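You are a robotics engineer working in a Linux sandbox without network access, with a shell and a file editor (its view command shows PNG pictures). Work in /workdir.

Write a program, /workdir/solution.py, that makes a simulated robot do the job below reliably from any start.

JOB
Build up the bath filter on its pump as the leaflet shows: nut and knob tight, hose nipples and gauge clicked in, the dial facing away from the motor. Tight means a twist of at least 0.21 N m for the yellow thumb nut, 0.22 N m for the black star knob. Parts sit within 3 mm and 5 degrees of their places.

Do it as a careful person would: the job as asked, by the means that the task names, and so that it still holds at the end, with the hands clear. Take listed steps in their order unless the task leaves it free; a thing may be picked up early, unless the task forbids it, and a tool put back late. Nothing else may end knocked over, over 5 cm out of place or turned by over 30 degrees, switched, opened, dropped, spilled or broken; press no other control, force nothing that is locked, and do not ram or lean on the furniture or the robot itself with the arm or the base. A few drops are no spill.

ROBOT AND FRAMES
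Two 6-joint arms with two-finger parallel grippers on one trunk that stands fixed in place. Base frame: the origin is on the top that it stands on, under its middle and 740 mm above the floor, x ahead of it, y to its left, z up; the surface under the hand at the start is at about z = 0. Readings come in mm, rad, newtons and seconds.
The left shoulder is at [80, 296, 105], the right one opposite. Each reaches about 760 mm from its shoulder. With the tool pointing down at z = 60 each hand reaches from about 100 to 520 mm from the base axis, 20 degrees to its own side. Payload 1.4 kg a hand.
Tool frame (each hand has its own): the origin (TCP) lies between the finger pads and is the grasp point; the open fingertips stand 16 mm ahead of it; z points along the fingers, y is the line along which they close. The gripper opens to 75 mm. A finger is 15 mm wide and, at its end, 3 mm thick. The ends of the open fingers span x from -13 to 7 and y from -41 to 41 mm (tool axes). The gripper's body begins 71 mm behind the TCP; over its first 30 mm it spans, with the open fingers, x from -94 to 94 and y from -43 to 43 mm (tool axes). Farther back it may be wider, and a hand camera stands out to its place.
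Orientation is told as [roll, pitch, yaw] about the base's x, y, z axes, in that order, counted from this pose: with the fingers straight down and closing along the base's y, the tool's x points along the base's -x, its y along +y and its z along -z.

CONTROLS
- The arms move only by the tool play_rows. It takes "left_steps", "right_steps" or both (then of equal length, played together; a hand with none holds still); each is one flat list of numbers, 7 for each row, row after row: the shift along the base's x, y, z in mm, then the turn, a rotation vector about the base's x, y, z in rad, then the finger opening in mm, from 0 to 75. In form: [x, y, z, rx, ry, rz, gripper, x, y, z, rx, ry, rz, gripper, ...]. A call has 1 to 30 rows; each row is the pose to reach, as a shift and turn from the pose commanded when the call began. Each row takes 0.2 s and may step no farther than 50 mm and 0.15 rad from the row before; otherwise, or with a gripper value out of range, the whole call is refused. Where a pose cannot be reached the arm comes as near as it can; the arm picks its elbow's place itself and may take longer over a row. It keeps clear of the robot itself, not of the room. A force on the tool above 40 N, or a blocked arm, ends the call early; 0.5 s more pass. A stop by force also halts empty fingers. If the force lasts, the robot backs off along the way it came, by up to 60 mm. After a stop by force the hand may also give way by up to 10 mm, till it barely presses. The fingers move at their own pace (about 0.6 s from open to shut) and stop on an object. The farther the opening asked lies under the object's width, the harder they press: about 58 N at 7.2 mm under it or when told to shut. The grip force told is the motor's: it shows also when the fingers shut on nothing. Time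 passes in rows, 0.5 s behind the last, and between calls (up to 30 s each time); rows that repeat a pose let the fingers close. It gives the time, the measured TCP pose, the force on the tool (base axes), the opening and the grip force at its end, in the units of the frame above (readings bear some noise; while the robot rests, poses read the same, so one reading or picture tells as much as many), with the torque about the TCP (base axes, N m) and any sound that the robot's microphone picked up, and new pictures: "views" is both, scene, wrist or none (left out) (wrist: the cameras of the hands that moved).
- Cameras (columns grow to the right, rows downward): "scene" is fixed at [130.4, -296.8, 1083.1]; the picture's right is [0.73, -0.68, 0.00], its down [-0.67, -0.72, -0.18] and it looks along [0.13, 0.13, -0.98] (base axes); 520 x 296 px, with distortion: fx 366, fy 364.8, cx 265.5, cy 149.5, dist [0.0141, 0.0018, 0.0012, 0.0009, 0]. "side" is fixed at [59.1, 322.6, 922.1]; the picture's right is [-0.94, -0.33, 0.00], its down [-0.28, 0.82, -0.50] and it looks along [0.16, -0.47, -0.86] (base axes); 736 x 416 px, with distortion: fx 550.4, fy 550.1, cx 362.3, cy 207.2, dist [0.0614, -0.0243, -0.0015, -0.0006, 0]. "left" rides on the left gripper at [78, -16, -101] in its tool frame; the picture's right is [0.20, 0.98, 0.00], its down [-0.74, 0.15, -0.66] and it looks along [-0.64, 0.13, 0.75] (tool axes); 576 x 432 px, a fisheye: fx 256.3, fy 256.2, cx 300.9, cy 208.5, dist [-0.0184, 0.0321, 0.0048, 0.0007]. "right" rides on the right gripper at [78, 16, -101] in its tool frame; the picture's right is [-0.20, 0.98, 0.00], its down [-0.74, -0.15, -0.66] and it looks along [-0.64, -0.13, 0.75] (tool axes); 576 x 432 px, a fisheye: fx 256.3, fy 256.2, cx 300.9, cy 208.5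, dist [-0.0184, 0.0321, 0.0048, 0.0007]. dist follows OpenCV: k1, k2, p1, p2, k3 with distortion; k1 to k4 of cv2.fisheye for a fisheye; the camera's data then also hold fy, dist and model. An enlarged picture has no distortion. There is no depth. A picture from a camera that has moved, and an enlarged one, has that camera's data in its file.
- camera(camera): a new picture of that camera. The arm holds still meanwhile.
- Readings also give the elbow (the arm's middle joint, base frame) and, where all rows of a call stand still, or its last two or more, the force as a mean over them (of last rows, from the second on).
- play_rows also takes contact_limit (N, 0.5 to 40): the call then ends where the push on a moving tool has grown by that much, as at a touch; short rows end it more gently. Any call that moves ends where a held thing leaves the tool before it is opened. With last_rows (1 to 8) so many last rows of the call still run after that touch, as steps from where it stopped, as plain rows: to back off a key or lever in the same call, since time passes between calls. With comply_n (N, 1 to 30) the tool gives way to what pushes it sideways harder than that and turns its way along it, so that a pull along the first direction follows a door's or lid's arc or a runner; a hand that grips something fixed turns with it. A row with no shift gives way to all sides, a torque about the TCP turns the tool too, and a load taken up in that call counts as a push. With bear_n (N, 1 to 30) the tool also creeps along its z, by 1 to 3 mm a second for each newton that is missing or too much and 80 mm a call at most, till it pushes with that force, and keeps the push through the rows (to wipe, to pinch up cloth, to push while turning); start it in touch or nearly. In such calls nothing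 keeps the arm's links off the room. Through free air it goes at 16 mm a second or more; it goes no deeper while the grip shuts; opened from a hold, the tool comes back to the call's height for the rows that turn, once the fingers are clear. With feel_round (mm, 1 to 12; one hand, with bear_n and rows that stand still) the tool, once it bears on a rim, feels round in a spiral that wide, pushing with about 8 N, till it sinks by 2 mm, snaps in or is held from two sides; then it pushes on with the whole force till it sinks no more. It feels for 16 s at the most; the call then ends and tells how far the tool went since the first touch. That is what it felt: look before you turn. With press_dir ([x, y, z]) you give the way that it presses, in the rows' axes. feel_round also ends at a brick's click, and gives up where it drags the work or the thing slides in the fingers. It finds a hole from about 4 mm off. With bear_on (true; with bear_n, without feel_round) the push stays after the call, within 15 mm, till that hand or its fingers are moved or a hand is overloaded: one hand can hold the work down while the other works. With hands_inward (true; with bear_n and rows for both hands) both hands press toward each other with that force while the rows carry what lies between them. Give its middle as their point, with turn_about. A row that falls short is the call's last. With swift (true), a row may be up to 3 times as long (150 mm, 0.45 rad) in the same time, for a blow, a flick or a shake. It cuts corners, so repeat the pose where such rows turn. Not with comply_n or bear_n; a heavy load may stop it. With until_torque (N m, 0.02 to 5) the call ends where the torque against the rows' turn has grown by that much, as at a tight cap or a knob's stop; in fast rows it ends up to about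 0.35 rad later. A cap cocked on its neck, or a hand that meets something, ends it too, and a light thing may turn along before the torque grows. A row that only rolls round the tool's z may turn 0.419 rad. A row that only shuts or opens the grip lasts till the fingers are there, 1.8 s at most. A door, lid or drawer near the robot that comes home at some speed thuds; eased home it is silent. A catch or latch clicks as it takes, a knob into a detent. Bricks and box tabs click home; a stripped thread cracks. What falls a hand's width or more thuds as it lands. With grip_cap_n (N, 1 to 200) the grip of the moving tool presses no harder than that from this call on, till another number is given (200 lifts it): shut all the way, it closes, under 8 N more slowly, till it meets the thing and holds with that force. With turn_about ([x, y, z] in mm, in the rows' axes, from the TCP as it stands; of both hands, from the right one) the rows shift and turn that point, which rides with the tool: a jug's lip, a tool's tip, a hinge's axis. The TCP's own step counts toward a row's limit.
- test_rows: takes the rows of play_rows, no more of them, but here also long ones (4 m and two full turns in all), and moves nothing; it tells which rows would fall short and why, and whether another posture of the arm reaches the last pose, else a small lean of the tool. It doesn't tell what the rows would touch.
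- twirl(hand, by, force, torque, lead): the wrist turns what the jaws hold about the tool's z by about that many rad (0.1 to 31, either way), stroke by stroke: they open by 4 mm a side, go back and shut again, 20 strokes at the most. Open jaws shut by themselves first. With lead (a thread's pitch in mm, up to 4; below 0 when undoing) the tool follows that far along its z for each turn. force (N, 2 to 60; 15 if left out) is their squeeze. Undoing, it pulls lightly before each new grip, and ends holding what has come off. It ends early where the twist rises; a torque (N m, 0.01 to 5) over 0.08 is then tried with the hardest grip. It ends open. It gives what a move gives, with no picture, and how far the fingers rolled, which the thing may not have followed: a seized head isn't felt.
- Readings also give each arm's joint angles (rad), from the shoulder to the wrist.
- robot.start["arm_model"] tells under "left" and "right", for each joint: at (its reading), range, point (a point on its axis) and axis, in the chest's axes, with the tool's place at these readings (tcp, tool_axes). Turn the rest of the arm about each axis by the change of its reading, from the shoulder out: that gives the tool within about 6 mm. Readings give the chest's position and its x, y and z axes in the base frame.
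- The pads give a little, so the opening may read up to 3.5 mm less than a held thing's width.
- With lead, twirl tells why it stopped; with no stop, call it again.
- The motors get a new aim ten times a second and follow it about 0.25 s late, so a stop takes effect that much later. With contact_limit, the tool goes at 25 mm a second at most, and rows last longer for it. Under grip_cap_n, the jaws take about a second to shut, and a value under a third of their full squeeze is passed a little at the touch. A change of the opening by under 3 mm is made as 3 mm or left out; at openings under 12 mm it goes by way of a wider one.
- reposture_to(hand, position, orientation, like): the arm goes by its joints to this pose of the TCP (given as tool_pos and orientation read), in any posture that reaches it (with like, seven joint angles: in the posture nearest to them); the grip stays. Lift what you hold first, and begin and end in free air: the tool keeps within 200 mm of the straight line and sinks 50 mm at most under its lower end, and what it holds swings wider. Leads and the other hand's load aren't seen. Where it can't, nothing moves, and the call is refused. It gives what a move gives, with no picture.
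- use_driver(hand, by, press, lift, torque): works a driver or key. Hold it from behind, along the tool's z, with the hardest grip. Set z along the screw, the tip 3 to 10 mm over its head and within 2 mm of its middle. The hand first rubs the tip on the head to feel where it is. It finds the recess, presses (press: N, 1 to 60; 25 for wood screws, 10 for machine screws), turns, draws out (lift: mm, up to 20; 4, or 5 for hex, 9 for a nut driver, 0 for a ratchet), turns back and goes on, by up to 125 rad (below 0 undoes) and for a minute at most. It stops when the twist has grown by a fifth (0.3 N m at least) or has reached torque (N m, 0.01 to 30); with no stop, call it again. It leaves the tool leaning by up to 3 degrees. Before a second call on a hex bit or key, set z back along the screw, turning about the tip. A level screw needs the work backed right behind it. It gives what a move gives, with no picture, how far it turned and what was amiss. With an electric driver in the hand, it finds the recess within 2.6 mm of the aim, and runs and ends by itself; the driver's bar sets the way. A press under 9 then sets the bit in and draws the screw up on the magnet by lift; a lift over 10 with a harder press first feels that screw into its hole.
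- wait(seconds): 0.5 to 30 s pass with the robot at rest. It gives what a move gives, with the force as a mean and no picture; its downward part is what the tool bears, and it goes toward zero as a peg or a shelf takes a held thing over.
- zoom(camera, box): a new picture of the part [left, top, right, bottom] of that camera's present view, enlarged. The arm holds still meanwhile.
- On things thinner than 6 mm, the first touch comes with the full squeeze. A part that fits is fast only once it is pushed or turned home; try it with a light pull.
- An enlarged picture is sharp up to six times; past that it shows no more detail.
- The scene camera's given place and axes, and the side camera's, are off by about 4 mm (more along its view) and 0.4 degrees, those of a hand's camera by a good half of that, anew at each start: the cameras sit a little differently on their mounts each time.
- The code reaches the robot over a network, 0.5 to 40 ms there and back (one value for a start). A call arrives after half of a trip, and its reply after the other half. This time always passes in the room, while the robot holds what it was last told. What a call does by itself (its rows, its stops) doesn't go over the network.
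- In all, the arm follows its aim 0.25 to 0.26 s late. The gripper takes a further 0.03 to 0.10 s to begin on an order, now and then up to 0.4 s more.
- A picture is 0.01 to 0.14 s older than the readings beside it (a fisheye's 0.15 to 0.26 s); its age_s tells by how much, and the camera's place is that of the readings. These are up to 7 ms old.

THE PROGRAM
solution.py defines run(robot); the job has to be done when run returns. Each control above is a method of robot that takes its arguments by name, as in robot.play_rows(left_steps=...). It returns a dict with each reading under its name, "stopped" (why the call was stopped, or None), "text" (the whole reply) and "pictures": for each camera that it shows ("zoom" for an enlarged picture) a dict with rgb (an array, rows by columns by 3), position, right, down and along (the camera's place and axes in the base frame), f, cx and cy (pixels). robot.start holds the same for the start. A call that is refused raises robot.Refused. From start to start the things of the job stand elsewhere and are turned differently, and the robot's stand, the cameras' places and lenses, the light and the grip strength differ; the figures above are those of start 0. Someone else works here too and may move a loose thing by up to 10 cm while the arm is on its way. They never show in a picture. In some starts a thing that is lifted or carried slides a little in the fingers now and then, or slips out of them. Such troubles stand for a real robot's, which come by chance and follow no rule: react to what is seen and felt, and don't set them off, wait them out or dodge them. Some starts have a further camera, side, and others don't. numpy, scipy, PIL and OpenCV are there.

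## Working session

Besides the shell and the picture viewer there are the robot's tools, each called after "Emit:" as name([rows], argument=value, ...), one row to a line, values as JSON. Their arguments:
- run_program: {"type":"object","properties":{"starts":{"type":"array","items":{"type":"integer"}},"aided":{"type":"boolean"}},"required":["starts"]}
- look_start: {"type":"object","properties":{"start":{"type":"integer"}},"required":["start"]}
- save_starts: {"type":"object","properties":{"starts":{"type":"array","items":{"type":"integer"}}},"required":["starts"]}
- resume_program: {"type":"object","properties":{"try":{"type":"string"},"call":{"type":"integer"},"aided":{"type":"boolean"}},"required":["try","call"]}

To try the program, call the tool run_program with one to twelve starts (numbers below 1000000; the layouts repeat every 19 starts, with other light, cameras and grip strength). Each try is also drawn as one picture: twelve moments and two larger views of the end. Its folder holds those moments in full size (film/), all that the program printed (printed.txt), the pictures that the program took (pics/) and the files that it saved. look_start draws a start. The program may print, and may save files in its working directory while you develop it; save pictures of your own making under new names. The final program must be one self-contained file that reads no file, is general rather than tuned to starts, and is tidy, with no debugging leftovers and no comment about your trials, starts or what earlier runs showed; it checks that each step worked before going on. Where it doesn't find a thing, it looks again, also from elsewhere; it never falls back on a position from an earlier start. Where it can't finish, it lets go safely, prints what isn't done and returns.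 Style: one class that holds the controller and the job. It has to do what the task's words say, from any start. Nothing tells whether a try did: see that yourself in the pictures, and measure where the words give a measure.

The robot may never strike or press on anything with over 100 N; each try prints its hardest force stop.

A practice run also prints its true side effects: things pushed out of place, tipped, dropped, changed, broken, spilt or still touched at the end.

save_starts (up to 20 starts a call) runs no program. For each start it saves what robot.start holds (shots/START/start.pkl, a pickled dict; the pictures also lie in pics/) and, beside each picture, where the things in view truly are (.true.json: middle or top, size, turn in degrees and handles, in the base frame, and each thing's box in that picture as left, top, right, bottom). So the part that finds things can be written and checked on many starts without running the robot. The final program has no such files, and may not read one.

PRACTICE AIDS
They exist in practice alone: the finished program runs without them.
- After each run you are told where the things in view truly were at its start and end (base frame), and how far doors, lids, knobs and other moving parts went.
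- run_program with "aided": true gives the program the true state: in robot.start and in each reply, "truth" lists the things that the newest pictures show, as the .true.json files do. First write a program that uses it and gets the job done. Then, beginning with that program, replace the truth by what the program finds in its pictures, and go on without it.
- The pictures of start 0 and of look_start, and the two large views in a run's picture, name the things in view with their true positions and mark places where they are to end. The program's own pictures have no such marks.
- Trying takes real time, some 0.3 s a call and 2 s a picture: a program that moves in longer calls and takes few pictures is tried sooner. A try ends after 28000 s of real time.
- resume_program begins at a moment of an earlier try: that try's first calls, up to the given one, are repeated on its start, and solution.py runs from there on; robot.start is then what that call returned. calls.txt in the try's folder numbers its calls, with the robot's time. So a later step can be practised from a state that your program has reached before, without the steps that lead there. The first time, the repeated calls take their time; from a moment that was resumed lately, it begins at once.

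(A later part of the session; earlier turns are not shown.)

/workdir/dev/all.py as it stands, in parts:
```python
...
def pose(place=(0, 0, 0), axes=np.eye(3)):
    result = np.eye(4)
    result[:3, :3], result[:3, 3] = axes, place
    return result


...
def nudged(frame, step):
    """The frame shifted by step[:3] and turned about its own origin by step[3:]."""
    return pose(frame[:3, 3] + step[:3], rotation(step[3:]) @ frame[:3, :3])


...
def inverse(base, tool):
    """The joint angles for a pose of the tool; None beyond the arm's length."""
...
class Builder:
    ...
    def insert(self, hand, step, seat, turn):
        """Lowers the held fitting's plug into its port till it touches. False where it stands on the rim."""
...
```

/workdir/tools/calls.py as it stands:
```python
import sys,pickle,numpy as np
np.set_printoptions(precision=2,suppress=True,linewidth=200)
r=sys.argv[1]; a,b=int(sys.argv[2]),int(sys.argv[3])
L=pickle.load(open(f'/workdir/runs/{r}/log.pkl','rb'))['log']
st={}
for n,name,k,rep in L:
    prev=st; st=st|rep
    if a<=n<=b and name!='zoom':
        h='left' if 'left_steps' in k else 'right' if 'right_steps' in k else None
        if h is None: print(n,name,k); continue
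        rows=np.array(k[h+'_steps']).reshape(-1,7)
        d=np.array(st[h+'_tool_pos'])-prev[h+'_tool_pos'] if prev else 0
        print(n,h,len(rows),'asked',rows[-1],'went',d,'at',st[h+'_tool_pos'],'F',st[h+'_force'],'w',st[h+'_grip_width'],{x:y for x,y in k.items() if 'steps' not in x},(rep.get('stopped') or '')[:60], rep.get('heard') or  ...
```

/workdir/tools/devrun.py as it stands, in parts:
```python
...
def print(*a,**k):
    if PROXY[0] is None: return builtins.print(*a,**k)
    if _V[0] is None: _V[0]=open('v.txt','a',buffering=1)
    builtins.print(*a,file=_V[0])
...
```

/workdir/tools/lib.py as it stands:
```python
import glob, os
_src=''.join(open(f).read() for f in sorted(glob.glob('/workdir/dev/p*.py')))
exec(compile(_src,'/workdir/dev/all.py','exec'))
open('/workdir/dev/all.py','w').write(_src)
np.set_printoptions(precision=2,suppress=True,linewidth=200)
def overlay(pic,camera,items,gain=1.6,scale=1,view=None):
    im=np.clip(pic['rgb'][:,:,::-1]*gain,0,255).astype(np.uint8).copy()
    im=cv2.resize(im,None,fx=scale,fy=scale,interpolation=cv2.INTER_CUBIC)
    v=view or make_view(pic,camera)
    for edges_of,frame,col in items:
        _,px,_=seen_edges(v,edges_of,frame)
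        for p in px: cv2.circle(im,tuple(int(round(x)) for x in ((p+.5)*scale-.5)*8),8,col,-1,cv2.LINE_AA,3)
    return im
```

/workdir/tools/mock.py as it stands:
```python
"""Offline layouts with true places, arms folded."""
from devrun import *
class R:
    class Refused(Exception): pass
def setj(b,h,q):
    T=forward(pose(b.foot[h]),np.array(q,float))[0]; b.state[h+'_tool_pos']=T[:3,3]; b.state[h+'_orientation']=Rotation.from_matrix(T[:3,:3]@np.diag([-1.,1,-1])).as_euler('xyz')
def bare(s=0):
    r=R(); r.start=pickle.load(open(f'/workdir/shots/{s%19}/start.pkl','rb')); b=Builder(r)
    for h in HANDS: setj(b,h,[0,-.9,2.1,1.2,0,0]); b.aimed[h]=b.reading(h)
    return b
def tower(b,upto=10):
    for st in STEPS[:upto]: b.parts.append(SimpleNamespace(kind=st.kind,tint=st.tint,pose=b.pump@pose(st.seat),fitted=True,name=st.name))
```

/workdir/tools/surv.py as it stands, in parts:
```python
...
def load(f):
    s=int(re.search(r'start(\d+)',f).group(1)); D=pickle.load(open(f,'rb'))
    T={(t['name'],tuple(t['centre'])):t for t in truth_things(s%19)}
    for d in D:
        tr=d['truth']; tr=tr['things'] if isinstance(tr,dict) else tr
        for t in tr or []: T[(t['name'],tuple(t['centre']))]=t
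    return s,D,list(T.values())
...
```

```bash
cd /workdir; export OMP_NUM_THREADS=1 OPENBLAS_NUM_THREADS=1; cat > /tmp/a.py <<'E'
import sys,pickle; sys.path.insert(0,'/workdir/tools')
from lib import *
L=pickle.load(open('/workdir/runs/029_start26/log.pkl','rb'))['log']
np.set_printoptions(precision=2,suppress=True,linewidth=200)
st={}
base=pose((60,-300,0))
def rd(st,h='right'):
    axes = Rotation.from_euler("xyz", st[h + "_orientation"]).as_matrix()
    return pose(st[h + "_tool_pos"], axes @ np.diag([-1.0, 1.0, -1.0]))
for n,name,k,r in L:
    prev=st; st=st|r
    if n in(299,300,301,305,306,307):
        print(n,name,r['text'][:400] if name=='test_rows' else '')
        rows=np.array(k['right_steps']).reshape(-1,7)
        s=rd(prev)
        print('start',inverse(base,s), prev['right_joint angles'])
        for row in rows:
            t=nudged(s,row[:6]); print('   ',row[:6],inverse(base,t))
        if n==301: break
E
python /tmp/a.py; python - <<'E'
import pickle
d=pickle.load(open('/workdir/shots/7/start.pkl','rb'))
print(d['arm_model']['right'])
E
```

```text
299 test_rows right hand would fall short: row 14, 24 (row 14: the arm can't take that pose from this posture; short by 4.0 mm and 0.017 rad; another posture of the arm reaches the last pose)
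start [-0.03  0.37  1.04  0.94 -0.03  0.06] [-0.026, 0.365, 0.0, 1.037, 0.944, 1.536, 0.059]
    [-14.26  -3.39  30.73  -0.03  -0.03  -0.  ] [-0.02  0.33  0.97  1.01 -0.01  0.04]
    [-31.12  -6.77  60.14  -0.06  -0.06  -0.  ] [-0.02  0.29  0.91  1.08  0.01  0.02]
    [-50.42 -10.15  87.98  -0.09  -0.09  -0.01] [-0.02  0.25  0.84  1.15  0.03  0.  ]
    [-72.01 -13.56 114.04  -0.12  -0.12  -0.01] [-0.02  0.22  0.78  1.22  0.06 -0.02]
    [-95.71 -17.   138.11  -0.15  -0.15  -0.02] [-0.02  0.18  0.71  1.29  0.08 -0.03]
    [-121.32  -20.48  160.01   -0.18   -0.18   -0.02] [-0.02  0.14  0.65  1.36  0.1  -0.05]
    [-148.61  -24.01  179.56   -0.21   -0.21   -0.03] [-0.01  0.11  0.59  1.43  0.12 -0.07]
    [-170.32   16.67  197.24   -0.18   -0.28    0.12] [ 0.09  0.03  0.61  1.43  0.08 -0.09]
    [-197.78   52.16  213.49   -0.15   -0.36    0.27] [ 0.2  -0.04  0.62  1.42  0.03 -0.11]
    [-230.     81.63  228.22   -0.12   -0.43    0.42] [ 0.3  -0.12  0.64  1.42 -0.02 -0.13]
    [-265.86  104.43  241.35   -0.08   -0.5     0.56] [ 0.41 -0.19  0.66  1.42 -0.06 -0.16]
    [-304.18  120.08  252.78   -0.04   -0.57    0.71] [ 0.52 -0.27  0.68  1.41 -0.11 -0.18]
    [-343.68  128.34  262.45    0.01   -0.64    0.86] [ 0.62 -0.34  0.7   1.41 -0.16 -0.2 ]
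    [-383.09  129.18  270.28    0.07   -0.71    1.  ] [ 0.73 -0.42  0.72  1.41 -0.2  -0.22]
    [-415.26  120.5   264.66    0.09   -0.73    1.12] [-2.31 -0.14  0.85  3.87  0.21  2.9 ]
    [-450.04  108.62  268.93    0.16   -0.8     1.26] [-2.2  -0.1   0.9   3.84  0.26  2.88]
    [-481.38   90.57  271.28    0.23   -0.88    1.39] [-2.09 -0.05  0.94  3.81  0.31  2.86]
    [-508.3    67.09  271.67    0.3    -0.95    1.53] [-1.99 -0.01  0.98 -2.5   0.35  2.84]
    [-529.94   39.06  270.09    0.39   -1.02    1.65] [-1.88  0.04  1.02 -2.53  0.4   2.82]
    [-516.45   67.3   249.81    0.35   -0.87    1.65] [-1.87 -0.06  1.08  3.68  0.36  2.85]
    [-504.27   92.8   226.18    0.31   -0.73    1.64] [-1.87 -0.16  1.14  3.6   0.33  2.89]
    [-493.47  115.17  199.62    0.27   -0.59    1.63] [-1.86 -0.27  1.21  3.52  0.29  2.92]
    [-484.04  134.09  170.59    0.21   -0.45    1.61] [-1.85 -0.37  1.28  3.43  0.25  2.96]
    [-481.03  152.97  150.35    0.2    -0.37    1.6 ] [ 1.3  -0.7   1.33  1.37 -0.25 -0.15]
    [-473.96  165.67  117.4     0.14   -0.24    1.57] [ 1.31 -0.68  1.43  1.36 -0.21 -0.11]
    [-468.19  174.21   83.31    0.07   -0.12    1.53] [ 1.31 -0.66  1.53  1.36 -0.17 -0.08]
    [-463.66  178.47   48.66    0.     -0.      1.49] [ 1.32 -0.64  1.64  1.35 -0.14 -0.04]
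    [-460.26  178.41   13.99   -0.07    0.1     1.45] [ 1.33 -0.62  1.74  1.35 -0.1  -0.01]
    [-457.89  174.06  -20.12   -0.16    0.2     1.4 ] [ 1.34 -0.6   1.84  1.35 -0.06  0.03]
300 play_rows 
start [-0.03  0.37  1.04  0.94 -0.03  0.06] [-0.026, 0.365, 0.0, 1.037, 0.944, 1.536, 0.059]
    [-14.6   -3.53  30.02  -0.03  -0.03  -0.  ] [-0.02  0.33  0.98  1.01 -0.01  0.04]
    [-31.46  -6.92  59.42  -0.06  -0.06  -0.  ] [-0.02  0.29  0.92  1.08  0.01  0.02]
    [-50.76 -10.3   87.27  -0.09  -0.09  -0.01] [-0.02  0.25  0.85  1.15  0.03  0.  ]
    [-72.35 -13.71 113.32  -0.12  -0.12  -0.01] [-0.02  0.21  0.79  1.22  0.06 -0.02]
    [-96.05 -17.15 137.4   -0.15  -0.15  -0.02] [-0.02  0.18  0.73  1.29  0.08 -0.03]
    [-121.66  -20.62  159.29   -0.18   -0.18   -0.02] [-0.02  0.14  0.66  1.36  0.1  -0.05]
    [-148.95  -24.15  178.85   -0.2    -0.21   -0.03] [-0.01  0.1   0.6   1.42  0.12 -0.07]
    [-159.81   -3.82  187.69   -0.19   -0.25    0.04] [ 0.04  0.06  0.62  1.42  0.1  -0.08]
    [-170.66   16.52  196.52   -0.18   -0.28    0.12] [ 0.09  0.02  0.62  1.42  0.08 -0.09]
    [-184.39   34.26  204.65   -0.16   -0.32    0.19] [ 0.14 -0.02  0.63  1.42  0.05 -0.1 ]
    [-198.12   52.01  212.78   -0.15   -0.36    0.27] [ 0.2  -0.05  0.64  1.42  0.03 -0.11]
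    [-214.23   66.75  220.14   -0.13   -0.39    0.34] [ 0.25 -0.09  0.65  1.41  0.   -0.13]
    [-230.34   81.48  227.51   -0.12   -0.43    0.42] [ 0.3  -0.12  0.66  1.41 -0.02 -0.13]
    [-248.27   92.88  234.07   -0.1    -0.46    0.49] [ 0.35 -0.16  0.67  1.41 -0.05 -0.15]
    [-266.2   104.28  240.64   -0.08   -0.5     0.56] [ 0.41 -0.2   0.67  1.41 -0.06 -0.16]
    [-285.36  112.11  246.35   -0.06   -0.53    0.64] [ 0.45 -0.24  0.69  1.41 -0.1  -0.17]
    [-304.52  119.93  252.07   -0.04   -0.57    0.71] [ 0.52 -0.27  0.69  1.41 -0.11 -0.18]
    [-324.27  124.07  256.9    -0.01   -0.6     0.78] [ 0.55 -0.31  0.7   1.41 -0.15 -0.19]
    [-344.02  128.2   261.74    0.01   -0.64    0.86] [ 0.62 -0.35  0.71  1.41 -0.15 -0.2 ]
    [-363.73  128.61  265.65    0.04   -0.68    0.93] [ 0.64 -0.39  0.72  1.4  -0.22 -0.21]
    [-383.43  129.03  269.57    0.07   -0.71    1.  ] [ 0.77 -0.42  0.73  1.4  -0.16 -0.21]
    [-415.6   120.35  263.94    0.09   -0.73    1.12] [-2.31 -0.14  0.86  3.86  0.22  2.9 ]
    [-432.99  114.41  266.08    0.12   -0.77    1.19] [-2.24 -0.12  0.88  3.85  0.22  2.89]
    [-450.38  108.47  268.21    0.16   -0.8     1.26] [-2.2  -0.1   0.9   3.83  0.26  2.88]
    [-466.05   99.45  269.39    0.19   -0.84    1.33] [-2.14 -0.08  0.93  3.82  0.27  2.87]
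    [-481.72   90.42  270.56    0.23   -0.87    1.39] [-2.1  -0.05  0.95  3.8   0.31  2.86]
    [-495.18   78.68  270.76    0.27   -0.91    1.46] [-2.03 -0.03  0.97 -2.5   0.32  2.85]
    [-508.64   66.94  270.96    0.3    -0.95    1.53] [-1.99 -0.01  0.99 -2.51  0.36  2.84]
    [-519.46   52.93  270.17    0.35   -0.99    1.59] [-1.93  0.02  1.01 -2.52  0.37  2.83]
    [-530.28   38.91  269.37    0.39   -1.02    1.65] [-1.88  0.04  1.03 -2.54  0.4   2.82]
301 play_rows 
start [-1.9   0.04  1.01 -2.53  0.41  2.82] [1.237, -0.77, 0.0, 0.805, 1.44, 1.159, -0.321]
    [ 13.5   28.24 -20.28  -0.11   0.07  -0.03] [-1.9  -0.06  1.07  3.68  0.38  2.85]
    [ 25.67  53.74 -43.91  -0.23   0.14  -0.06] [-1.91 -0.16  1.13  3.6   0.36  2.88]
    [ 36.47  76.11 -70.47  -0.34   0.2   -0.1 ] [-1.94 -0.26  1.2   3.52  0.35  2.9 ]
    [ 45.9   95.03 -99.5   -0.46   0.26  -0.14] [-2.15 -0.36  1.25  3.41  0.52  2.84]
    [  48.91  113.91 -119.73   -0.52    0.3    -0.14] [ 1.49 -0.69  1.33  1.36 -0.06 -0.07]
    [  55.99  126.61 -152.69   -0.63    0.35   -0.19] [ 1.38 -0.67  1.43  1.36 -0.14 -0.07]
    [  61.75  135.15 -186.78   -0.75    0.39   -0.24] [ 1.36 -0.65  1.53  1.36 -0.13 -0.05]
    [  66.28  139.41 -221.43   -0.86    0.43   -0.29] [ 1.35 -0.63  1.63  1.36 -0.1  -0.02]
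    [  69.68  139.35 -256.09   -0.97    0.46   -0.35] [ 1.36 -0.61  1.73  1.35 -0.07  0.02]
    [  72.05  135.   -290.21   -1.08    0.48   -0.41] [ 1.36 -0.59  1.84  1.35 -0.04  0.05]
    [  72.05  135.   -290.21   -1.08    0.48   -0.41] [ 1.36 -0.59  1.84  1.35 -0.04  0.05]
    [  72.05  135.   -290.21   -1.08    0.48   -0.41] [ 1.36 -0.59  1.84  1.35 -0.04  0.05]
    [  72.05  135.   -290.21   -1.08    0.48   -0.41] [ 1.36 -0.59  1.84  1.35 -0.04  0.05]
{'at': [0.00384, 0.43249, 0.0, 1.29573, 1.41127, 1.56957, 0.00785], 'range': [[-2.58309, 3.01942], [-1.53589, 2.05949], [0.0, 0.0], [0.03491, 3.05433], [-1.53589, 1.53589], [0.03491, 3.10669], [-2.05949, 2.05949]], 'point': [[60.0, -300.0, -40.9], [80.0, -299.9, 0.0], [80.0, -299.9, 0.0], [190.6, -299.5, 239.7], [442.0, -298.5, 260.6], [481.7, -298.4, 186.7], [442.2, -298.5, 151.3]], 'axis': [[0.0, 0.0, 1.0], [-0.0038, 1.0, 0.0], [0.0, 0.0, 0.0], [-0.0038, 1.0, 0.0], [-0.0038, 1.0, 0.0], [-1.0, -0.0038, -0.0021], [0.002, 0.0013, -1.0]], 'slides': [False, False, False, False, False, False, False], 'tcp': [398.5, -298.2, 20.2], 'tool_axes': [[-1.0, 0.0041, -0.002], [0.0041, 1.0, 0.0013], [0.002, 0.0013, -1.0]]}
```

```bash
cd /workdir; grep -n "!!" runs/02[3-8]_*/v.txt | grep -v "left:" | cut -c1-170; cat runs/029_start{41,52,56}/printed.txt
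```

```text
runs/023_start11/v.txt:274:!! gauge: the gauge is not where it was
runs/023_start11/v.txt:375:!! gauge: the gauge does not click in
runs/023_start11/v.txt:451:!! gauge: the gauge does not click in
runs/023_start11/v.txt:527:!! gauge: the gauge does not click in
runs/023_start11/v.txt:603:!! gauge: the gauge does not click in
runs/023_start11/v.txt:679:!! gauge: the gauge does not click in
runs/023_start11/v.txt:680:!! Not done: gauge, blue nipple, red nipple (the gauge does not click in)
runs/023_start16/v.txt:73:!! second blue grid: the second blue grid cannot be lined up
runs/023_start16/v.txt:352:!! blue nipple: no hand can take the blue nipple where it lies
runs/023_start16/v.txt:369:!! blue nipple: there is no clear way for the left arm
runs/023_start16/v.txt:380:!! blue nipple: there is no clear way for the left arm
runs/023_start16/v.txt:391:!! blue nipple: there is no clear way for the left arm
runs/023_start16/v.txt:402:!! blue nipple: there is no clear way for the left arm
runs/023_start16/v.txt:413:!! blue nipple: there is no clear way for the left arm
runs/023_start16/v.txt:414:!! Not done: blue nipple, red nipple (there is no clear way for the left arm)
runs/024_start0/v.txt:70:!! carbon disc: the disc is not where it was
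runs/024_start0/v.txt:92:!! carbon disc: the carbon disc is not to be seen
runs/024_start0/v.txt:114:!! carbon disc: the carbon disc is not to be seen
runs/024_start0/v.txt:136:!! carbon disc: the carbon disc is not to be seen
runs/024_start0/v.txt:158:!! carbon disc: the carbon disc is not to be seen
runs/024_start0/v.txt:180:!! carbon disc: the carbon disc is not to be seen
runs/024_start0/v.txt:181:!! Not done: carbon disc, third blue grid, steel plate, thumb nut, sleeve, lid, star knob, gauge, blue nipple, red nipple (the carbon disc is no
runs/024_start1/v.txt:17:!! first blue grid: the disc is not where it was
runs/024_start1/v.txt:74:!! first blue grid: the first blue grid does not go onto its place
runs/024_start1/v.txt:116:!! second blue grid: the disc is not where it was
runs/024_start1/v.txt:126:!! second blue grid: the disc is not where it was
runs/024_start1/v.txt:239:!! carbon disc: the carbon disc does not go onto its place
runs/024_start1/v.txt:250:!! carbon disc: the disc is not where it was
runs/024_start1/v.txt:306:!! carbon disc: the carbon disc does not go onto its place
runs/024_start1/v.txt:342:!! carbon disc: the carbon disc is not to be seen
runs/024_start1/v.txt:376:!! carbon disc: the carbon disc is not to be seen
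runs/024_start1/v.txt:407:!! carbon disc: the carbon disc is not to be seen
runs/024_start1/v.txt:408:!! Not done: carbon disc, third blue grid, steel plate, thumb nut, sleeve, lid, star knob, gauge, blue nipple, red nipple (the carbon disc is no
runs/024_start10/v.txt:35:!! white disc: the disc is not held
runs/024_start10/v.txt:48:!! white disc: the disc is not held
runs/024_start10/v.txt:61:!! white disc: the disc is not held
runs/024_start10/v.txt:74:!! white disc: the disc is not held
runs/024_start10/v.txt:87:!! white disc: the disc is not held
runs/024_start10/v.txt:100:!! white disc: the disc is not held
runs/024_start10/v.txt:101:!! Not done: white disc, second blue grid, carbon disc, third blue grid, steel plate, thumb nut, sleeve, lid, star knob, gauge, blue nipple, re
runs/024_start10/v.txt:102:!! The left arm is not put away: the disc is not held
runs/024_start13/v.txt:347:!! blue nipple: the blue nipple is not in its place
runs/024_start17/v.txt:32:!! white disc: the disc is not where it was
runs/024_start17/v.txt:38:!! white disc: the disc is not where it was
runs/024_start17/v.txt:44:!! white disc: the disc is not where it was
runs/024_start17/v.txt:72:!! white disc: the white disc is not to be seen
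runs/024_start17/v.txt:96:!! white disc: the white disc is not to be seen
runs/024_start17/v.txt:120:!! white disc: the white disc is not to be seen
runs/024_start17/v.txt:121:!! Not done: white disc, second blue grid, carbon disc, third blue grid, steel plate, thumb nut, sleeve, lid, star knob, gauge, blue nipple, re
runs/024_start18/v.txt:10:!! first blue grid: the disc is not where it was
runs/024_start18/v.txt:16:!! first blue grid: the disc is not where it was
runs/024_start18/v.txt:22:!! first blue grid: the disc is not where it was
runs/024_start18/v.txt:28:!! first blue grid: the disc is not where it was
runs/024_start18/v.txt:34:!! first blue grid: the disc is not where it was
runs/024_start18/v.txt:40:!! first blue grid: the disc is not where it was
runs/024_start18/v.txt:41:!! Not done: first blue grid, white disc, second blue grid, carbon disc, third blue grid, steel plate, thumb nut, sleeve, lid, star knob, gauge,
runs/024_start3/v.txt:120:!! thumb nut: the nut is not where it was
runs/024_start3/v.txt:127:!! thumb nut: the nut is not where it was
runs/024_start3/v.txt:134:!! thumb nut: the nut is not where it was
runs/024_start3/v.txt:167:!! thumb nut: the thumb nut is not to be seen
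runs/024_start3/v.txt:193:!! thumb nut: the thumb nut is not to be seen
runs/024_start3/v.txt:219:!! thumb nut: the thumb nut is not to be seen
runs/024_start3/v.txt:220:!! Not done: thumb nut, sleeve, lid, star knob, gauge, blue nipple, red nipple (the thumb nut is not to be seen)
runs/024_start4/v.txt:47:!! second blue grid: the disc is not where it was
runs/024_start4/v.txt:146:!! carbon disc: the carbon disc does not go onto its place
runs/024_start4/v.txt:171:!! third blue grid: the disc is not where it was
runs/024_start4/v.txt:177:!! third blue grid: the disc is not where it was
runs/024_start4/v.txt:196:!! third blue grid: the left arm was held up: it fell short
runs/024_start4/v.txt:198:!! third blue grid: the left arm was held up: it fell short
runs/024_start4/v.txt:213:!! third blue grid: the left arm was held up: it fell short
runs/024_start4/v.txt:228:!! third blue grid: the left arm was held up: it fell short
runs/024_start4/v.txt:229:!! Not done: third blue grid, steel plate, thumb nut, sleeve, lid, star knob, gauge, blue nipple, red nipple (the left arm was held up: it fell 
runs/024_start4/v.txt:231:!! The left arm is not put away: the left arm was held up: it fell short
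runs/024_start6/v.txt:16:!! first blue grid: the disc is not where it was
runs/024_start6/v.txt:22:!! first blue grid: the disc is not where it was
runs/024_start6/v.txt:48:!! first blue grid: the first blue grid cannot be lined up
runs/024_start6/v.txt:117:!! first blue grid: the first blue grid does not go onto its place
runs/024_start6/v.txt:192:!! first blue grid: the first blue grid does not go onto its place
runs/024_start6/v.txt:215:!! white disc: the disc is not where it was
runs/024_start6/v.txt:221:!! white disc: the disc is not where it was
runs/024_start6/v.txt:227:!! white disc: the disc is not where it was
runs/024_start6/v.txt:253:!! white disc: the disc is not where it was
runs/024_start6/v.txt:274:!! white disc: the disc is not where it was
runs/024_start6/v.txt:280:!! white disc: the disc is not where it was
runs/024_start6/v.txt:281:!! Not done: white disc, second blue grid, carbon disc, third blue grid, steel plate, thumb nut, sleeve, lid, star knob, gauge, blue nipple, red
runs/024_start8/v.txt:310:!! blue nipple: the nipple is not where it was
runs/024_start9/v.txt:269:!! gauge: the gauge cannot be lined up
runs/024_start9/v.txt:366:!! blue nipple: the blue nipple is not seen in its place
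runs/024_start9/v.txt:400:!! red nipple: the red nipple is not in its place
runs/024_start9/v.txt:424:!! red nipple: the nipple is not where it was
runs/024_start9/v.txt:446:!! red nipple: the red nipple is not to be seen
runs/024_start9/v.txt:468:!! red nipple: the red nipple is not to be seen
runs/024_start9/v.txt:490:!! red nipple: the red nipple is not to be seen
runs/024_start9/v.txt:512:!! red nipple: the red nipple is not to be seen
runs/024_start9/v.txt:513:!! Not done: red nipple (the red nipple is not to be seen)
runs/026_start19/v.txt:168:!! lid: the lid is not where it was
runs/026_start20/v.txt:103:!! third blue grid: the third blue grid is not to be seen
runs/026_start20/v.txt:130:!! third blue grid: the third blue grid is not to be seen
runs/026_start20/v.txt:157:!! third blue grid: the third blue grid is not to be seen
runs/026_start20/v.txt:184:!! third blue grid: the third blue grid is not to be seen
runs/026_start20/v.txt:211:!! third blue grid: the third blue grid is not to be seen
runs/026_start20/v.txt:239:!! third blue grid: the third blue grid is not to be seen
runs/026_start20/v.txt:240:!! Not done: third blue grid, steel plate, thumb nut, sleeve, lid, star knob, gauge, blue nipple, red nipple (the third blue grid is not to be 
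runs/026_start21/v.txt:53:!! white disc: the white disc cannot be lined up
runs/026_start21/v.txt:277:!! gauge: the gauge is not held
runs/026_start21/v.txt:316:!! gauge: the gauge is not seen in its place
runs/026_start21/v.txt:373:!! red nipple: the right arm was held up: stopped in row 5 (right hand): the held thing left the tool; the commanded pose is now the measured o
runs/026_start22/v.txt:16:!! first blue grid: the disc is not where it was
runs/026_start23/v.txt:297:!! blue nipple: the blue nipple is not to be seen
runs/026_start23/v.txt:325:!! blue nipple: the blue nipple is not to be seen
runs/026_start23/v.txt:353:!! blue nipple: the blue nipple is not to be seen
runs/026_start23/v.txt:381:!! blue nipple: the blue nipple is not to be seen
runs/026_start23/v.txt:409:!! blue nipple: the blue nipple is not to be seen
runs/026_start23/v.txt:437:!! blue nipple: the blue nipple is not to be seen
runs/026_start23/v.txt:438:!! Not done: blue nipple, red nipple (the blue nipple is not to be seen)
runs/026_start24/v.txt:281:!! red nipple: the hand does not get down to the nipple
runs/026_start25/v.txt:272:!! gauge: the gauge does not go onto its place
runs/026_start25/v.txt:323:!! blue nipple: no hand can take the blue nipple where it lies
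runs/026_start25/v.txt:333:!! blue nipple: no hand can take the blue nipple where it lies
runs/026_start25/v.txt:343:!! blue nipple: no hand can take the blue nipple where it lies
runs/026_start28/v.txt:293:!! blue nipple: the blue nipple does not go onto its place
runs/026_start28/v.txt:343:!! blue nipple: the blue nipple does not go onto its place
runs/026_start28/v.txt:399:!! blue nipple: the blue nipple does not go onto its place
runs/026_start28/v.txt:470:!! red nipple: the red nipple is not seen in its place
runs/026_start29/v.txt:207:!! star knob: the star knob cannot be lined up
runs/026_start29/v.txt:295:!! blue nipple: the right arm was held up: stopped in row 17 (right hand): the held thing left the tool; the commanded pose is now the measured
runs/026_start31/v.txt:174:!! star knob: the knob is not where it was
runs/026_start31/v.txt:181:!! star knob: the knob is not where it was
runs/026_start31/v.txt:194:!! star knob: the knob is not where it was
runs/026_start31/v.txt:207:!! star knob: the knob is not where it was
runs/026_start31/v.txt:214:!! star knob: the knob is not where it was
runs/026_start31/v.txt:237:!! star knob: the knob is not where it was
runs/026_start31/v.txt:238:!! Not done: star knob, gauge, blue nipple, red nipple (the knob is not where it was)
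runs/026_start36/v.txt:71:!! third blue grid: the right arm was held up: it fell short
runs/026_start36/v.txt:78:!! third blue grid: the right arm was held up: it fell short
runs/026_start36/v.txt:288:!! gauge: the gauge is not seen in its place
runs/026_start36/v.txt:392:!! red nipple: the red nipple does not go onto its place
runs/026_start37/v.txt:240:!! gauge: the gauge is not in its place
runs/026_start37/v.txt:263:!! gauge: the gauge is not where it was
runs/026_start37/v.txt:287:!! gauge: the gauge is not to be seen
runs/026_start37/v.txt:311:!! gauge: the gauge is not to be seen
runs/026_start37/v.txt:335:!! gauge: the gauge is not to be seen
runs/026_start37/v.txt:359:!! gauge: the gauge is not to be seen
runs/026_start37/v.txt:360:!! Not done: gauge, blue nipple, red nipple (the gauge is not to be seen)
runs/027_start19/v.txt:49:!! gauge: there is no clear way for the left arm
runs/027_start19/v.txt:55:!! gauge: there is no clear way for the left arm
runs/027_start19/v.txt:61:!! gauge: there is no clear way for the left arm
runs/027_start19/v.txt:67:!! gauge: there is no clear way for the left arm
runs/027_start19/v.txt:73:!! gauge: there is no clear way for the left arm
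runs/027_start19/v.txt:79:!! gauge: there is no clear way for the left arm
runs/027_start19/v.txt:80:!! Not done: gauge, blue nipple, red nipple (there is no clear way for the left arm)
runs/027_start19/v.txt:85:!! The left arm is not put away: there is no clear way for the left arm
runs/027_start20/v.txt:33:!! gauge: the gauge is not held
runs/027_start22/v.txt:26:!! gauge: the gauge is not where it was
runs/027_start22/v.txt:62:!! gauge: the gauge is not in its place
runs/027_start22/v.txt:80:!! 2, in set_in
runs/027_start23/v.txt:109:!! blue nipple: no hand can take the blue nipple where it lies
runs/027_start23/v.txt:113:!! blue nipple: no hand can take the blue nipple where it lies
runs/027_start23/v.txt:117:!! blue nipple: no hand can take the blue nipple where it lies
runs/027_start23/v.txt:121:!! blue nipple: no hand can take the blue nipple where it lies
runs/027_start23/v.txt:125:!! blue nipple: no hand can take the blue nipple where it lies
runs/027_start23/v.txt:129:!! blue nipple: no hand can take the blue nipple where it lies
runs/027_start23/v.txt:130:!! Not done: blue nipple, red nipple (no hand can take the blue nipple where it lies)
runs/027_start24/v.txt:109:!! blue nipple: the blue nipple does not go onto its place
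runs/027_start31/v.txt:90:!! blue nipple: the blue nipple is not seen in its place
runs/027_start31/v.txt:98:!! blue nipple: the blue nipple is not seen in its place
runs/027_start31/v.txt:106:!! blue nipple: the blue nipple is not seen in its place
runs/027_start31/v.txt:114:!! blue nipple: the blue nipple is not seen in its place
runs/027_start31/v.txt:122:!! blue nipple: the blue nipple is not seen in its place
runs/027_start31/v.txt:130:!! blue nipple: the blue nipple is not seen in its place
runs/027_start31/v.txt:131:!! Not done: blue nipple, red nipple (the blue nipple is not seen in its place)
runs/028_start41/v.txt:1:!! Not done: first blue grid, white disc, second blue grid, carbon disc, third blue grid, steel plate, thumb nut, sleeve, lid, star knob, gauge, 
runs/028_start42/v.txt:59:!! carbon disc: the disc is not where it was
runs/028_start45/v.txt:225:!! gauge: no hand can take the gauge where it lies
runs/028_start45/v.txt:229:!! gauge: no hand can take the gauge where it lies
runs/028_start45/v.txt:233:!! gauge: no hand can take the gauge where it lies
runs/028_start45/v.txt:237:!! gauge: no hand can take the gauge where it lies
runs/028_start45/v.txt:241:!! gauge: no hand can take the gauge where it lies
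runs/028_start45/v.txt:245:!! gauge: no hand can take the gauge where it lies
runs/028_start45/v.txt:246:!! Not done: gauge, blue nipple, red nipple (no hand can take the gauge where it lies)
runs/028_start51/v.txt:58:!! carbon disc: the disc is not where it was
runs/028_start52/v.txt:18:!! first blue grid: the disc is not where it was
runs/028_start52/v.txt:167:!! sleeve: the sleeve is not where it was
runs/028_start52/v.txt:191:!! sleeve: the sleeve is not to be seen
runs/028_start52/v.txt:215:!! sleeve: the sleeve is not to be seen
runs/028_start52/v.txt:239:!! sleeve: the sleeve is not to be seen
runs/028_start52/v.txt:263:!! sleeve: the sleeve is not to be seen
runs/028_start52/v.txt:287:!! sleeve: the sleeve is not to be seen
runs/028_start52/v.txt:288:!! Not done: sleeve, lid, star knob, gauge, blue nipple, red nipple (the sleeve is not to be seen)
runs/028_start53/v.txt:289:!! blue nipple: the blue nipple cannot be lined up
runs/028_start56/v.txt:1:!! Not done: first blue grid, white disc, second blue grid, carbon disc, third blue grid, steel plate, thumb nut, sleeve, lid, star knob, gauge, 
missing [] t 56.1
first blue grid dip 0 wanted [-42. -15.] got [-30. -19.] disc
lid dip 30 wanted [ 34. -29.] got [ 36. -34.] lid
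blue nipple dip 0 wanted [-22.  39.] got [-10.  12.] nipple
gauge dip 55 wanted [  8. -44.] got [-2. -7.] gauge
missing [] t 45.8
first blue grid dip 0 wanted [-23. -39.] got [-30. -30.] disc
lid dip 48 wanted [45.  0.] got [40.  2.] lid
blue nipple dip 15 wanted [-42. -15.] got [-0. -3.] nipple
gauge dip 0 wanted [-42.  15.] got [-33.  13.] gauge
missing [] t 60.9
Traceback (most recent call last):
  File "/workdir/tools/exp3.py", line 20, in go
    b.drag(part); q=min(b.loose(),key=lambda q:np.linalg.norm(middle(q)-m-pl.shift))
    ~~~~~~^^^^^^
  File "/workdir/tools/devrun.py", line 100, in g
    r=f(self,*a,**k)
  File "/workdir/dev/all.py", line 1845, in drag
    self.confirm(hand, part, doubt)
    ~~~~~~~~~~~~^^^^^^^^^^^^^^^^^^^
  File "/workdir/dev/all.py", line 1760, in confirm
    raise RuntimeError(f"the {part.kind} is not where it was")
RuntimeError: the disc is not where it was
```

```bash
cd /workdir; grep -n -i "thud\|left the\|leaves\|slipped\|slid" runs/02[3-8]_*/v.txt | cut -c1-200 | head -40; ls runs | wc -l; ls runs | grep "^02[3-8]" | wc -l
```

```text
runs/026_start21/v.txt:276:   [625] STOP stopped in row 2 (right hand): the held thing left the tool; the commanded pose is now the measured one
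runs/026_start21/v.txt:371:   [806] STOP stopped in row 5 (right hand): the held thing left the tool; the commanded pose is now the measured one
runs/026_start21/v.txt:372:   [806] TEXT heard: thud
runs/026_start21/v.txt:373:!! red nipple: the right arm was held up: stopped in row 5 (right hand): the held thing left the tool; the commanded pose is now the measured one
runs/026_start29/v.txt:294:   [606] STOP stopped in row 17 (right hand): the held thing left the tool; the commanded pose is now the measured one
runs/026_start29/v.txt:295:!! blue nipple: the right arm was held up: stopped in row 17 (right hand): the held thing left the tool; the commanded pose is now the measured one
runs/027_start20/v.txt:32:   [133] STOP stopped in row 2 (left hand): the held thing left the tool; the commanded pose is now the measured one
98
56
```

```bash
cd /workdir; cat tools/t_far.py; cat tools/ed.py; ls runs/029_start7 | tr '\n' ' '; grep -n "drag\|PLAN" runs/029_start7/v.txt
```

```text
from fake import *
b=layout(7); skip(b,10); h='left'
part=[p for p in b.loose() if p.kind=='gauge'][0]
print=builtins.print
O=list(b.outlets(part)); print([(round(c,1),round(np.degrees(bearing(w))),round(np.linalg.norm(w))) for c,w in O])
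top = carry(levelled(part), UP * ANCHOR.get(part.kind, 0)) * (1, 1, 0) + UP * HEIGHT[part.kind]
probes=b.probes(h,0); solids=b.solids(h,part,folded=True)
shift=heading(222*DEG)*90
for turn in (-10,0,10,20,30):
  for lean in (49,53,57):
    tool=pinch(top + DRAG_AT[part.kind] * unit(shift), top[2], bearing(top - b.foot[h])+ turn * DEG, lean * DEG); o=[]
    for T in [shifted(tool, 20 * UP + 0.2 * shift), tool, shifted(tool, shift)]:
        q=inverse(b.base[h],T)
        if q is None: o.append('far'); continue
        c=b.clearances(h,q,probes,solids); balls=np.vstack([np.c_[carry(T,probes[:,:3]),probes[:,3]],link_probes(forward(b.base[h],q)[1])[3:]])
        g=[gaps(solids,x[None])[c.argmin()] for x in balls]; k=int(np.argmin(g))
        o.append('e%.2f room %.2f c%.0f(%d) %s'%(q[2],joint_room(q),c.min(),c.argmin(),np.round(probes[k]) if k<len(probes) else 'link%d'%(k-len(probes))))
    print(turn,lean,o)
def sub(f,a,b,n=1):
    import glob
    f=glob.glob('/workdir/dev/%s_*.py'%f)[0] if '/' not in f else f
    s=open(f).read(); assert a in s,(f,a)
    if n==1: assert s.count(a)==1,(f,a,s.count(a))
    open(f,'w').write(s.replace(a,b))
def between(f,a,b,new):
    import glob
    f=glob.glob('/workdir/dev/%s_*.py'%f)[0] if '/' not in f else f
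    s=open(f).read(); i=s.index(a); j=s.index(b,i) if b else len(s)
    open(f,'w').write(s[:i]+new+s[j:])
calls.txt cp18.pkl f000.jpg f001.jpg f002.jpg f003.jpg f004.jpg f005.jpg f006.jpg f007.jpg f008.jpg f009.jpg f010.jpg f011.jpg f012.jpg film film.png log.pkl pics plan106.jpg plan113.jpg plan116.jpg plan131.jpg plan134.jpg plan137.jpg plan140.jpg plan156.jpg plan162.jpg plan172.jpg plan18.jpg plan183.jpg plan189.jpg plan192.jpg plan197.jpg plan200.jpg plan203.jpg plan206.jpg plan215.jpg plan221.jpg plan232.jpg plan242.jpg plan249.jpg plan252.jpg plan257.jpg plan260.jpg plan263.jpg plan266.jpg plan275.jpg plan281.jpg plan291.jpg plan302.jpg plan310.jpg plan316.jpg plan319.jpg plan324.jpg plan327.jpg plan330.jpg plan333.jpg plan50.jpg plan6.jpg plan64.jpg plan79.jpg plan85.jpg plan95.jpg printed.txt solution.py v.txt 7:PLAN none gauge
16:  [50] t=79 drag -> True
17:PLAN none gauge
23:PLAN none gauge
51:PLAN none gauge
```

View /workdir/runs/029_start7/film.png

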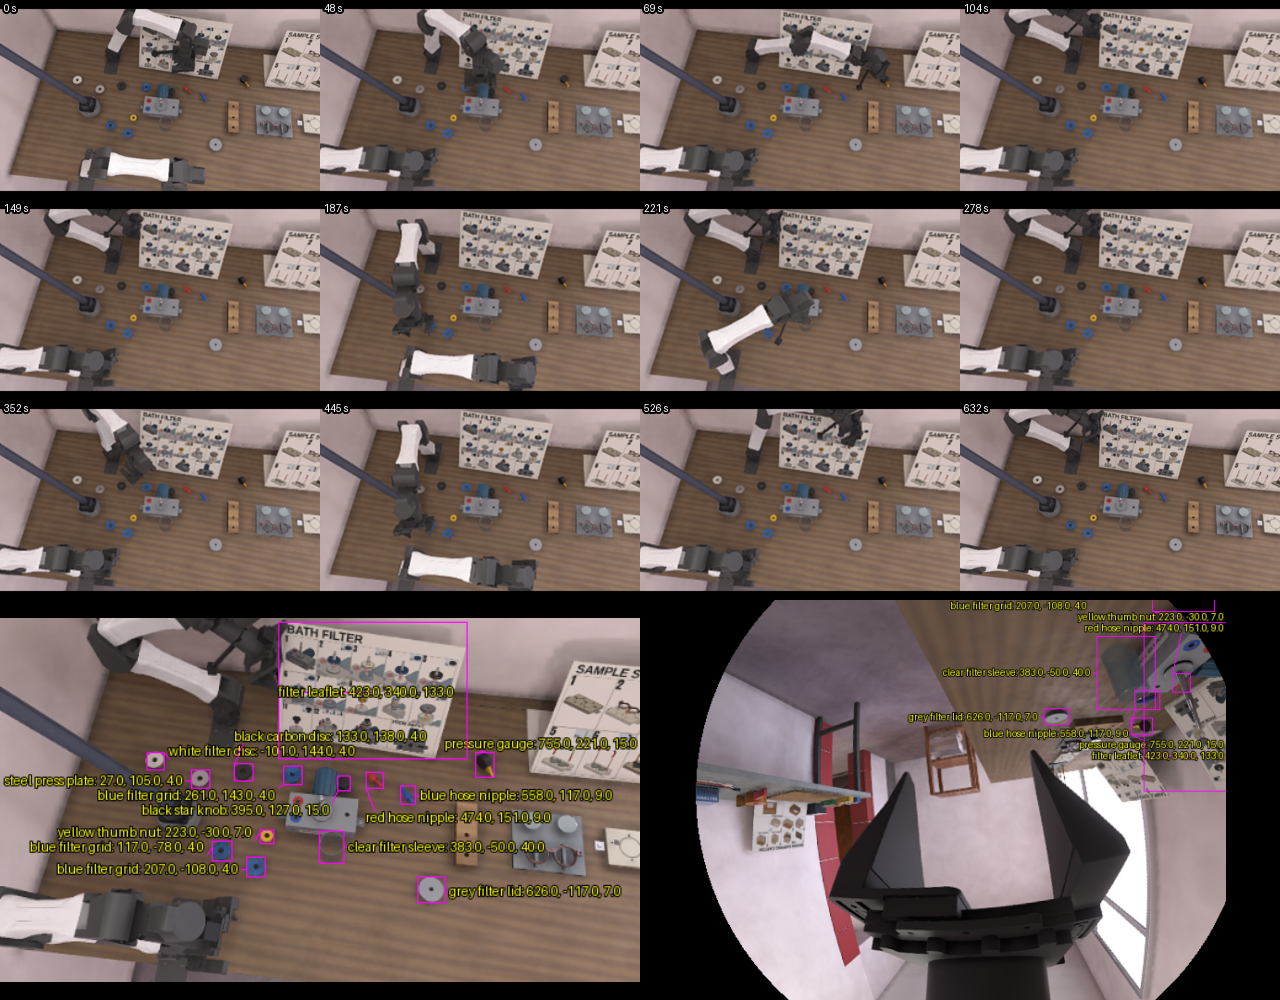

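```bash
cd /workdir/tools; export OMP_NUM_THREADS=1 OPENBLAS_NUM_THREADS=1; pkill -f rand.py; cat /tmp/r1.txt | tail -3; python t_far.py; cat fake.py; python calls.py 029_start7 28 50
```

```text
10 L16 OK  | max 27.0 t=524 cpu 58
11 L2 OK  | max 15.0 t=498 cpu 60
12 L12 OK  | max 15.0 t=509 cpu 89
[(np.float64(5.0), 120, 45), (np.float64(9.6), 120, 90), (np.float64(7.3), 140, 45), (np.float64(12.8), 140, 90), (np.float64(8.7), 160, 45), (np.float64(7.3), 160, 90), (np.float64(9.0), 180, 45), (np.float64(6.3), 180, 90), (np.float64(8.1), -160, 45), (np.float64(8.8), -160, 90), (np.float64(6.2), -140, 45), (np.float64(4.7), -140, 90)]
-10 49 ['far', 'far', 'e1.05 room 1.01 c25(6) [ 7. -0. 16. -5.]']
-10 53 ['e0.57 room 0.53 c-8(18) [  85.  -17. -109.   18.]', 'far', 'e1.20 room 1.16 c15(6) [  85.  -17. -109.   18.]']
-10 57 ['e0.84 room 0.80 c-13(18) [  85.  -17. -109.   18.]', 'e0.72 room 0.68 c-34(18) [  85.  -17. -109.   18.]', 'e1.32 room 1.23 c5(6) [  85.  -17. -109.   18.]']
0 49 ['far', 'far', 'e1.04 room 1.00 c21(37) [  85.  -17. -109.   18.]']
0 53 ['e0.61 room 0.57 c15(18) [  85.  -17. -109.   18.]', 'e0.42 room 0.38 c-6(18) [  85.  -17. -109.   18.]', 'e1.19 room 1.15 c15(37) [  85.  -17. -109.   18.]']
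0 57 ['e0.86 room 0.82 c10(18) [  85.  -17. -109.   18.]', 'e0.76 room 0.72 c-11(18) [  85.  -17. -109.   18.]', 'e1.31 room 1.22 c5(6) [  85.  -17. -109.   18.]']
10 49 ['far', 'far', 'e0.98 room 0.94 c8(37) [  85.  -17. -109.   18.]']
10 53 ['e0.53 room 0.49 c19(18) link0', 'far', 'e1.14 room 1.10 c-2(37) [  85.  -17. -109.   18.]']
10 57 ['e0.81 room 0.77 c25(6) [  85.  -17. -109.   18.]', 'e0.71 room 0.67 c5(6) [  85.  -17. -109.   18.]', 'e1.26 room 1.20 c-12(37) [  85.  -17. -109.   18.]']
20 49 ['far', 'far', 'e0.86 room 0.82 c3(36) [  85.  -17. -109.   18.]']
20 53 ['far', 'far', 'e1.03 room 0.99 c-6(36) [  85.  -17. -109.   18.]']
20 57 ['e0.66 room 0.62 c25(6) [  85.  -17. -109.   18.]', 'e0.53 room 0.49 c5(6) [  85.  -17. -109.   18.]', 'e1.16 room 1.07 c-14(36) [  85.  -17. -109.   18.]']
30 49 ['far', 'far', 'e0.61 room 0.57 c4(36) [  85.  -17. -109.   18.]']
30 53 ['far', 'far', 'e0.83 room 0.79 c-5(36) [  85.  -17. -109.   18.]']
30 57 ['far', 'far', 'e0.99 room 0.91 c-14(36) [  85.  -17. -109.   18.]']
"""The job on a kinematic stand-in with perfect sight: finds dead ends of the planners."""
import sys; sys.path.insert(0,'/workdir/tools')
from mock import *
import devrun
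LAY=pickle.load(open('/workdir/tools/layouts.pkl','rb'))
class FakeRobot:
    class Refused(Exception): pass
    n=0
    def test_rows(self,**k): return {'text':'every row is in reach'}
class Fake(Builder):
    noise=1.5
    def call(self,control,**k):
        h='left' if 'left_steps' in k else 'right'; rows=np.reshape(k[h+'_steps'],(-1,7)); self.robot.n+=1
        d=np.diff(np.vstack([np.zeros(6),rows[:,:6]]),axis=0)
        assert len(rows)<=30 and np.linalg.norm(d[:,:3],axis=1).max()<=50 and np.linalg.norm(d[:,3:],axis=1).max()<=.15
        T=nudged(self.reading(h),rows[-1,:6]); self.state['t']+=.2*len(rows)+.5
        self.state[h+'_tool_pos']=T[:3,3]; self.state[h+'_orientation']=Rotation.from_matrix(T[:3,:3]@np.diag([-1.,1,-1])).as_euler('xyz')
        self.state[h+'_grip_width']=rows[-1,6] or self.next_width
        if 'bear_n' in k: self.clicked=True
        return {'stopped':None}
    def see_fingers(self,h): return True
    def see_pump(self,h): return self.pump
    def see_loose(self,h,part,doubt):
        if doubt>3 and not getattr(part,'seen',0):
            part.pose=shifted(swung(part.pose,middle(part),UP*self.rng.normal()*.05),self.rng.normal(size=3)*(1,1,.3)*self.noise); part.seen=1
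        return True
    def see_load(self,h): return True
    def see_standing(self,h,part,seat,rises):
        part.pose=flat_pose(*seat[:3,3]+UP*rises[0],bearing(part.pose[:3,0])); return rises[0]
    def overview(self): return None
    def glance(self,h): return None
    def note(self,v,*a): pass
    def survey(self): pass
    def pick(self,plan):
        self.next_width=plan.way.width; self.trace.append('%s%d%s'%(plan.hand[0],plan.way.lean,'' if plan.spot is None else '*')+':%.0f'%plan.cost)
        return super().pick(plan)
    def plan_drag(self,part):
        t=time.time(); p=super().plan_drag(part); self.next_width=0
        self.trace.append('[drag %s %d,%d '%(part.kind,*middle(part)[:2])+('none' if p is None else '%s by %d,%d dip %d cost %.0f'%(p.hand[0],*p.shift[:2],np.degrees(np.arccos(-p.run[0][2,2])),p.cost))+' %.0fs]'%(time.time()-t)); return p
    def straddle(self,step,part,plan):
        self.next_width=plan.width; self.trace.append('(%s%d/%.0f %.0f:%.0f)'%(plan.hand[0],plan.width,plan.lean/DEG,plan.turn/DEG,plan.cost))
        return super().straddle(step,part,plan)
    def screw(self,step,part):
        plan=self.plan_turn(step,part,-140*DEG); self.straddle(step,part,plan); part.pose=self.pump@pose(step.seat)
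        self.play(plan.hand,[shifted(self.tool(plan.hand),25*UP)])
def layout(s,seed=0,moved=0):
    b=bare(s); b.__class__=Fake; b.robot=FakeRobot(); b.rng=np.random.default_rng(seed); b.trace=[]
    b.pump,b.leaflet,W=LAY[s]; b.bare[:]=True
    for name,kind,c,hd in W:
        b.parts.append(SimpleNamespace(name=name,kind=kind,tint=TINT[name],pose=resting(kind,c[0],c[1],hd if kind in FITTINGS else 0),fitted=False,shiny=False,score=1.0,tone=np.array([0,0,name=='white disc'])))
    if seed:
        for h in HANDS: b.errors[b.unknowns(h)[:6]]=b.rng.normal(size=6)*.02
    return b
def skip(b,n):
    for st in STEPS[:n]:
        al=b.candidates(st)[0]; q=max(al,key=lambda q:q.tone[2]); q.fitted=True; q.pose=b.pump@pose(st.seat); b.steps.pop(0)
devrun.print=lambda *a,**k:None
Builder.do=devrun._do
if __name__=='__main__':
    first,seed=int(sys.argv[1]),int(sys.argv[2])
    for s in map(int,sys.argv[3:]):
        b=layout(s,seed); skip(b,first); t0=time.time()
        lib.print=lambda *a:b.trace.append('<<%s>>'%a[0])
        b.build()
        builtins.print(s,' '.join(b.trace)[:900],'| t=%.0f calls %d cpu %.0f'%(b.state['t'],b.robot.n,time.time()-t0),flush=True)
28 left 16 asked [-35.18 -33.35  -0.37  -0.06  -0.03   1.24  75.  ] went [-34.9 -33.2  -0.7] at [313.6, 40.8, 211.7] F [1.5, -1.6, 1.9] w 75.0 {}  
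30 left 10 asked [-100.86  266.57    0.28   -0.01   -0.29    0.19   75.  ] went [0. 0. 0.] at [313.6, 40.8, 211.7] F [1.5, -1.6, 1.9] w 75.0 {}  
31 left 13 asked [-100.77  267.14    0.23   -0.01   -0.29    0.19   75.  ] went [-99.8 267.5  -0.3] at [213.8, 308.3, 211.4] F [0.2, 1.3, 0.1] w 75.0 {}  
32 left 10 asked [ 0.53  0.46 -0.29 -0.    0.   -0.    0.  ] went [ 0.4  0.4 -0.2] at [214.2, 308.7, 211.2] F [0.2, -1.3, 0.9] w 27.0 {'grip_cap_n': 25}  
33 left 21 asked [ 491.82  -80.49 -174.64   -0.39   -0.27    0.47   75.  ] went [0. 0. 0.] at [214.2, 308.7, 211.2] F [0.2, -1.3, 0.9] w 27.0 {}  
34 left 21 asked [ 525.25  -68.17 -140.11   -0.39   -0.27    0.47    0.  ] went [ 525.3  -67.7 -137.2] at [739.5, 241.0, 74.0] F [2.9, 0.4, 0.8] w 0.0 {}  
36 left 4 asked [ -1.04  -9.98 -16.46  -0.    -0.    -0.     0.  ] went [ -2.9 -10.4 -20.7] at [736.6, 230.6, 53.3] F [7.5, -1.1, 0.5] w 0.0 {}  
37 left 3 asked [ 1.86  0.42  4.24  0.   -0.   -0.    0.  ] went [ 2.7 -0.1  8.5] at [739.3, 230.5, 61.8] F [-6.3, 1.9, 0.0] w 0.0 {}  
38 left 3 asked [-0.84  0.52 -4.26  0.    0.01 -0.    0.  ] went [-0.5  0.6 -4.6] at [738.8, 231.1, 57.2] F [-0.4, 0.6, 1.0] w 0.0 {}  
40 left 5 asked [  6.36   3.22 -19.25   0.     0.     0.     0.  ] went [  6.9   2.4 -19.1] at [745.7, 233.5, 38.1] F [-6.6, 0.5, 0.3] w 0.0 {}  
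41 left 17 asked [-41.34 -15.53   0.3   -0.    -0.    -0.     0.  ] went [-32.4 -17.  -20.8] at [713.3, 216.5, 17.3] F [10.2, -1.7, 2.3] w 0.0 {'bear_n': 3, 'press_dir': [0, 0, -1]}  
42 left 3 asked [-0.04 -0.07 35.14 -0.   -0.   -0.    0.  ] went [-9.5  1.6 22. ] at [703.8, 218.1, 39.3] F [-1.1, 0.7, -2.6] w 0.0 {}  
43 left 17 asked [-491.65   89.31  172.84    0.39    0.26   -0.47   75.  ] went [0. 0. 0.] at [703.8, 218.1, 39.3] F [-1.1, 0.7, -2.6] w 0.0 {}  
44 left 20 asked [-491.65   89.31  172.84    0.39    0.26   -0.47    0.  ] went [-492.5   89.5  174.1] at [211.3, 307.6, 213.4] F [-1.0, 0.6, 1.8] w 0.0 {}  
```

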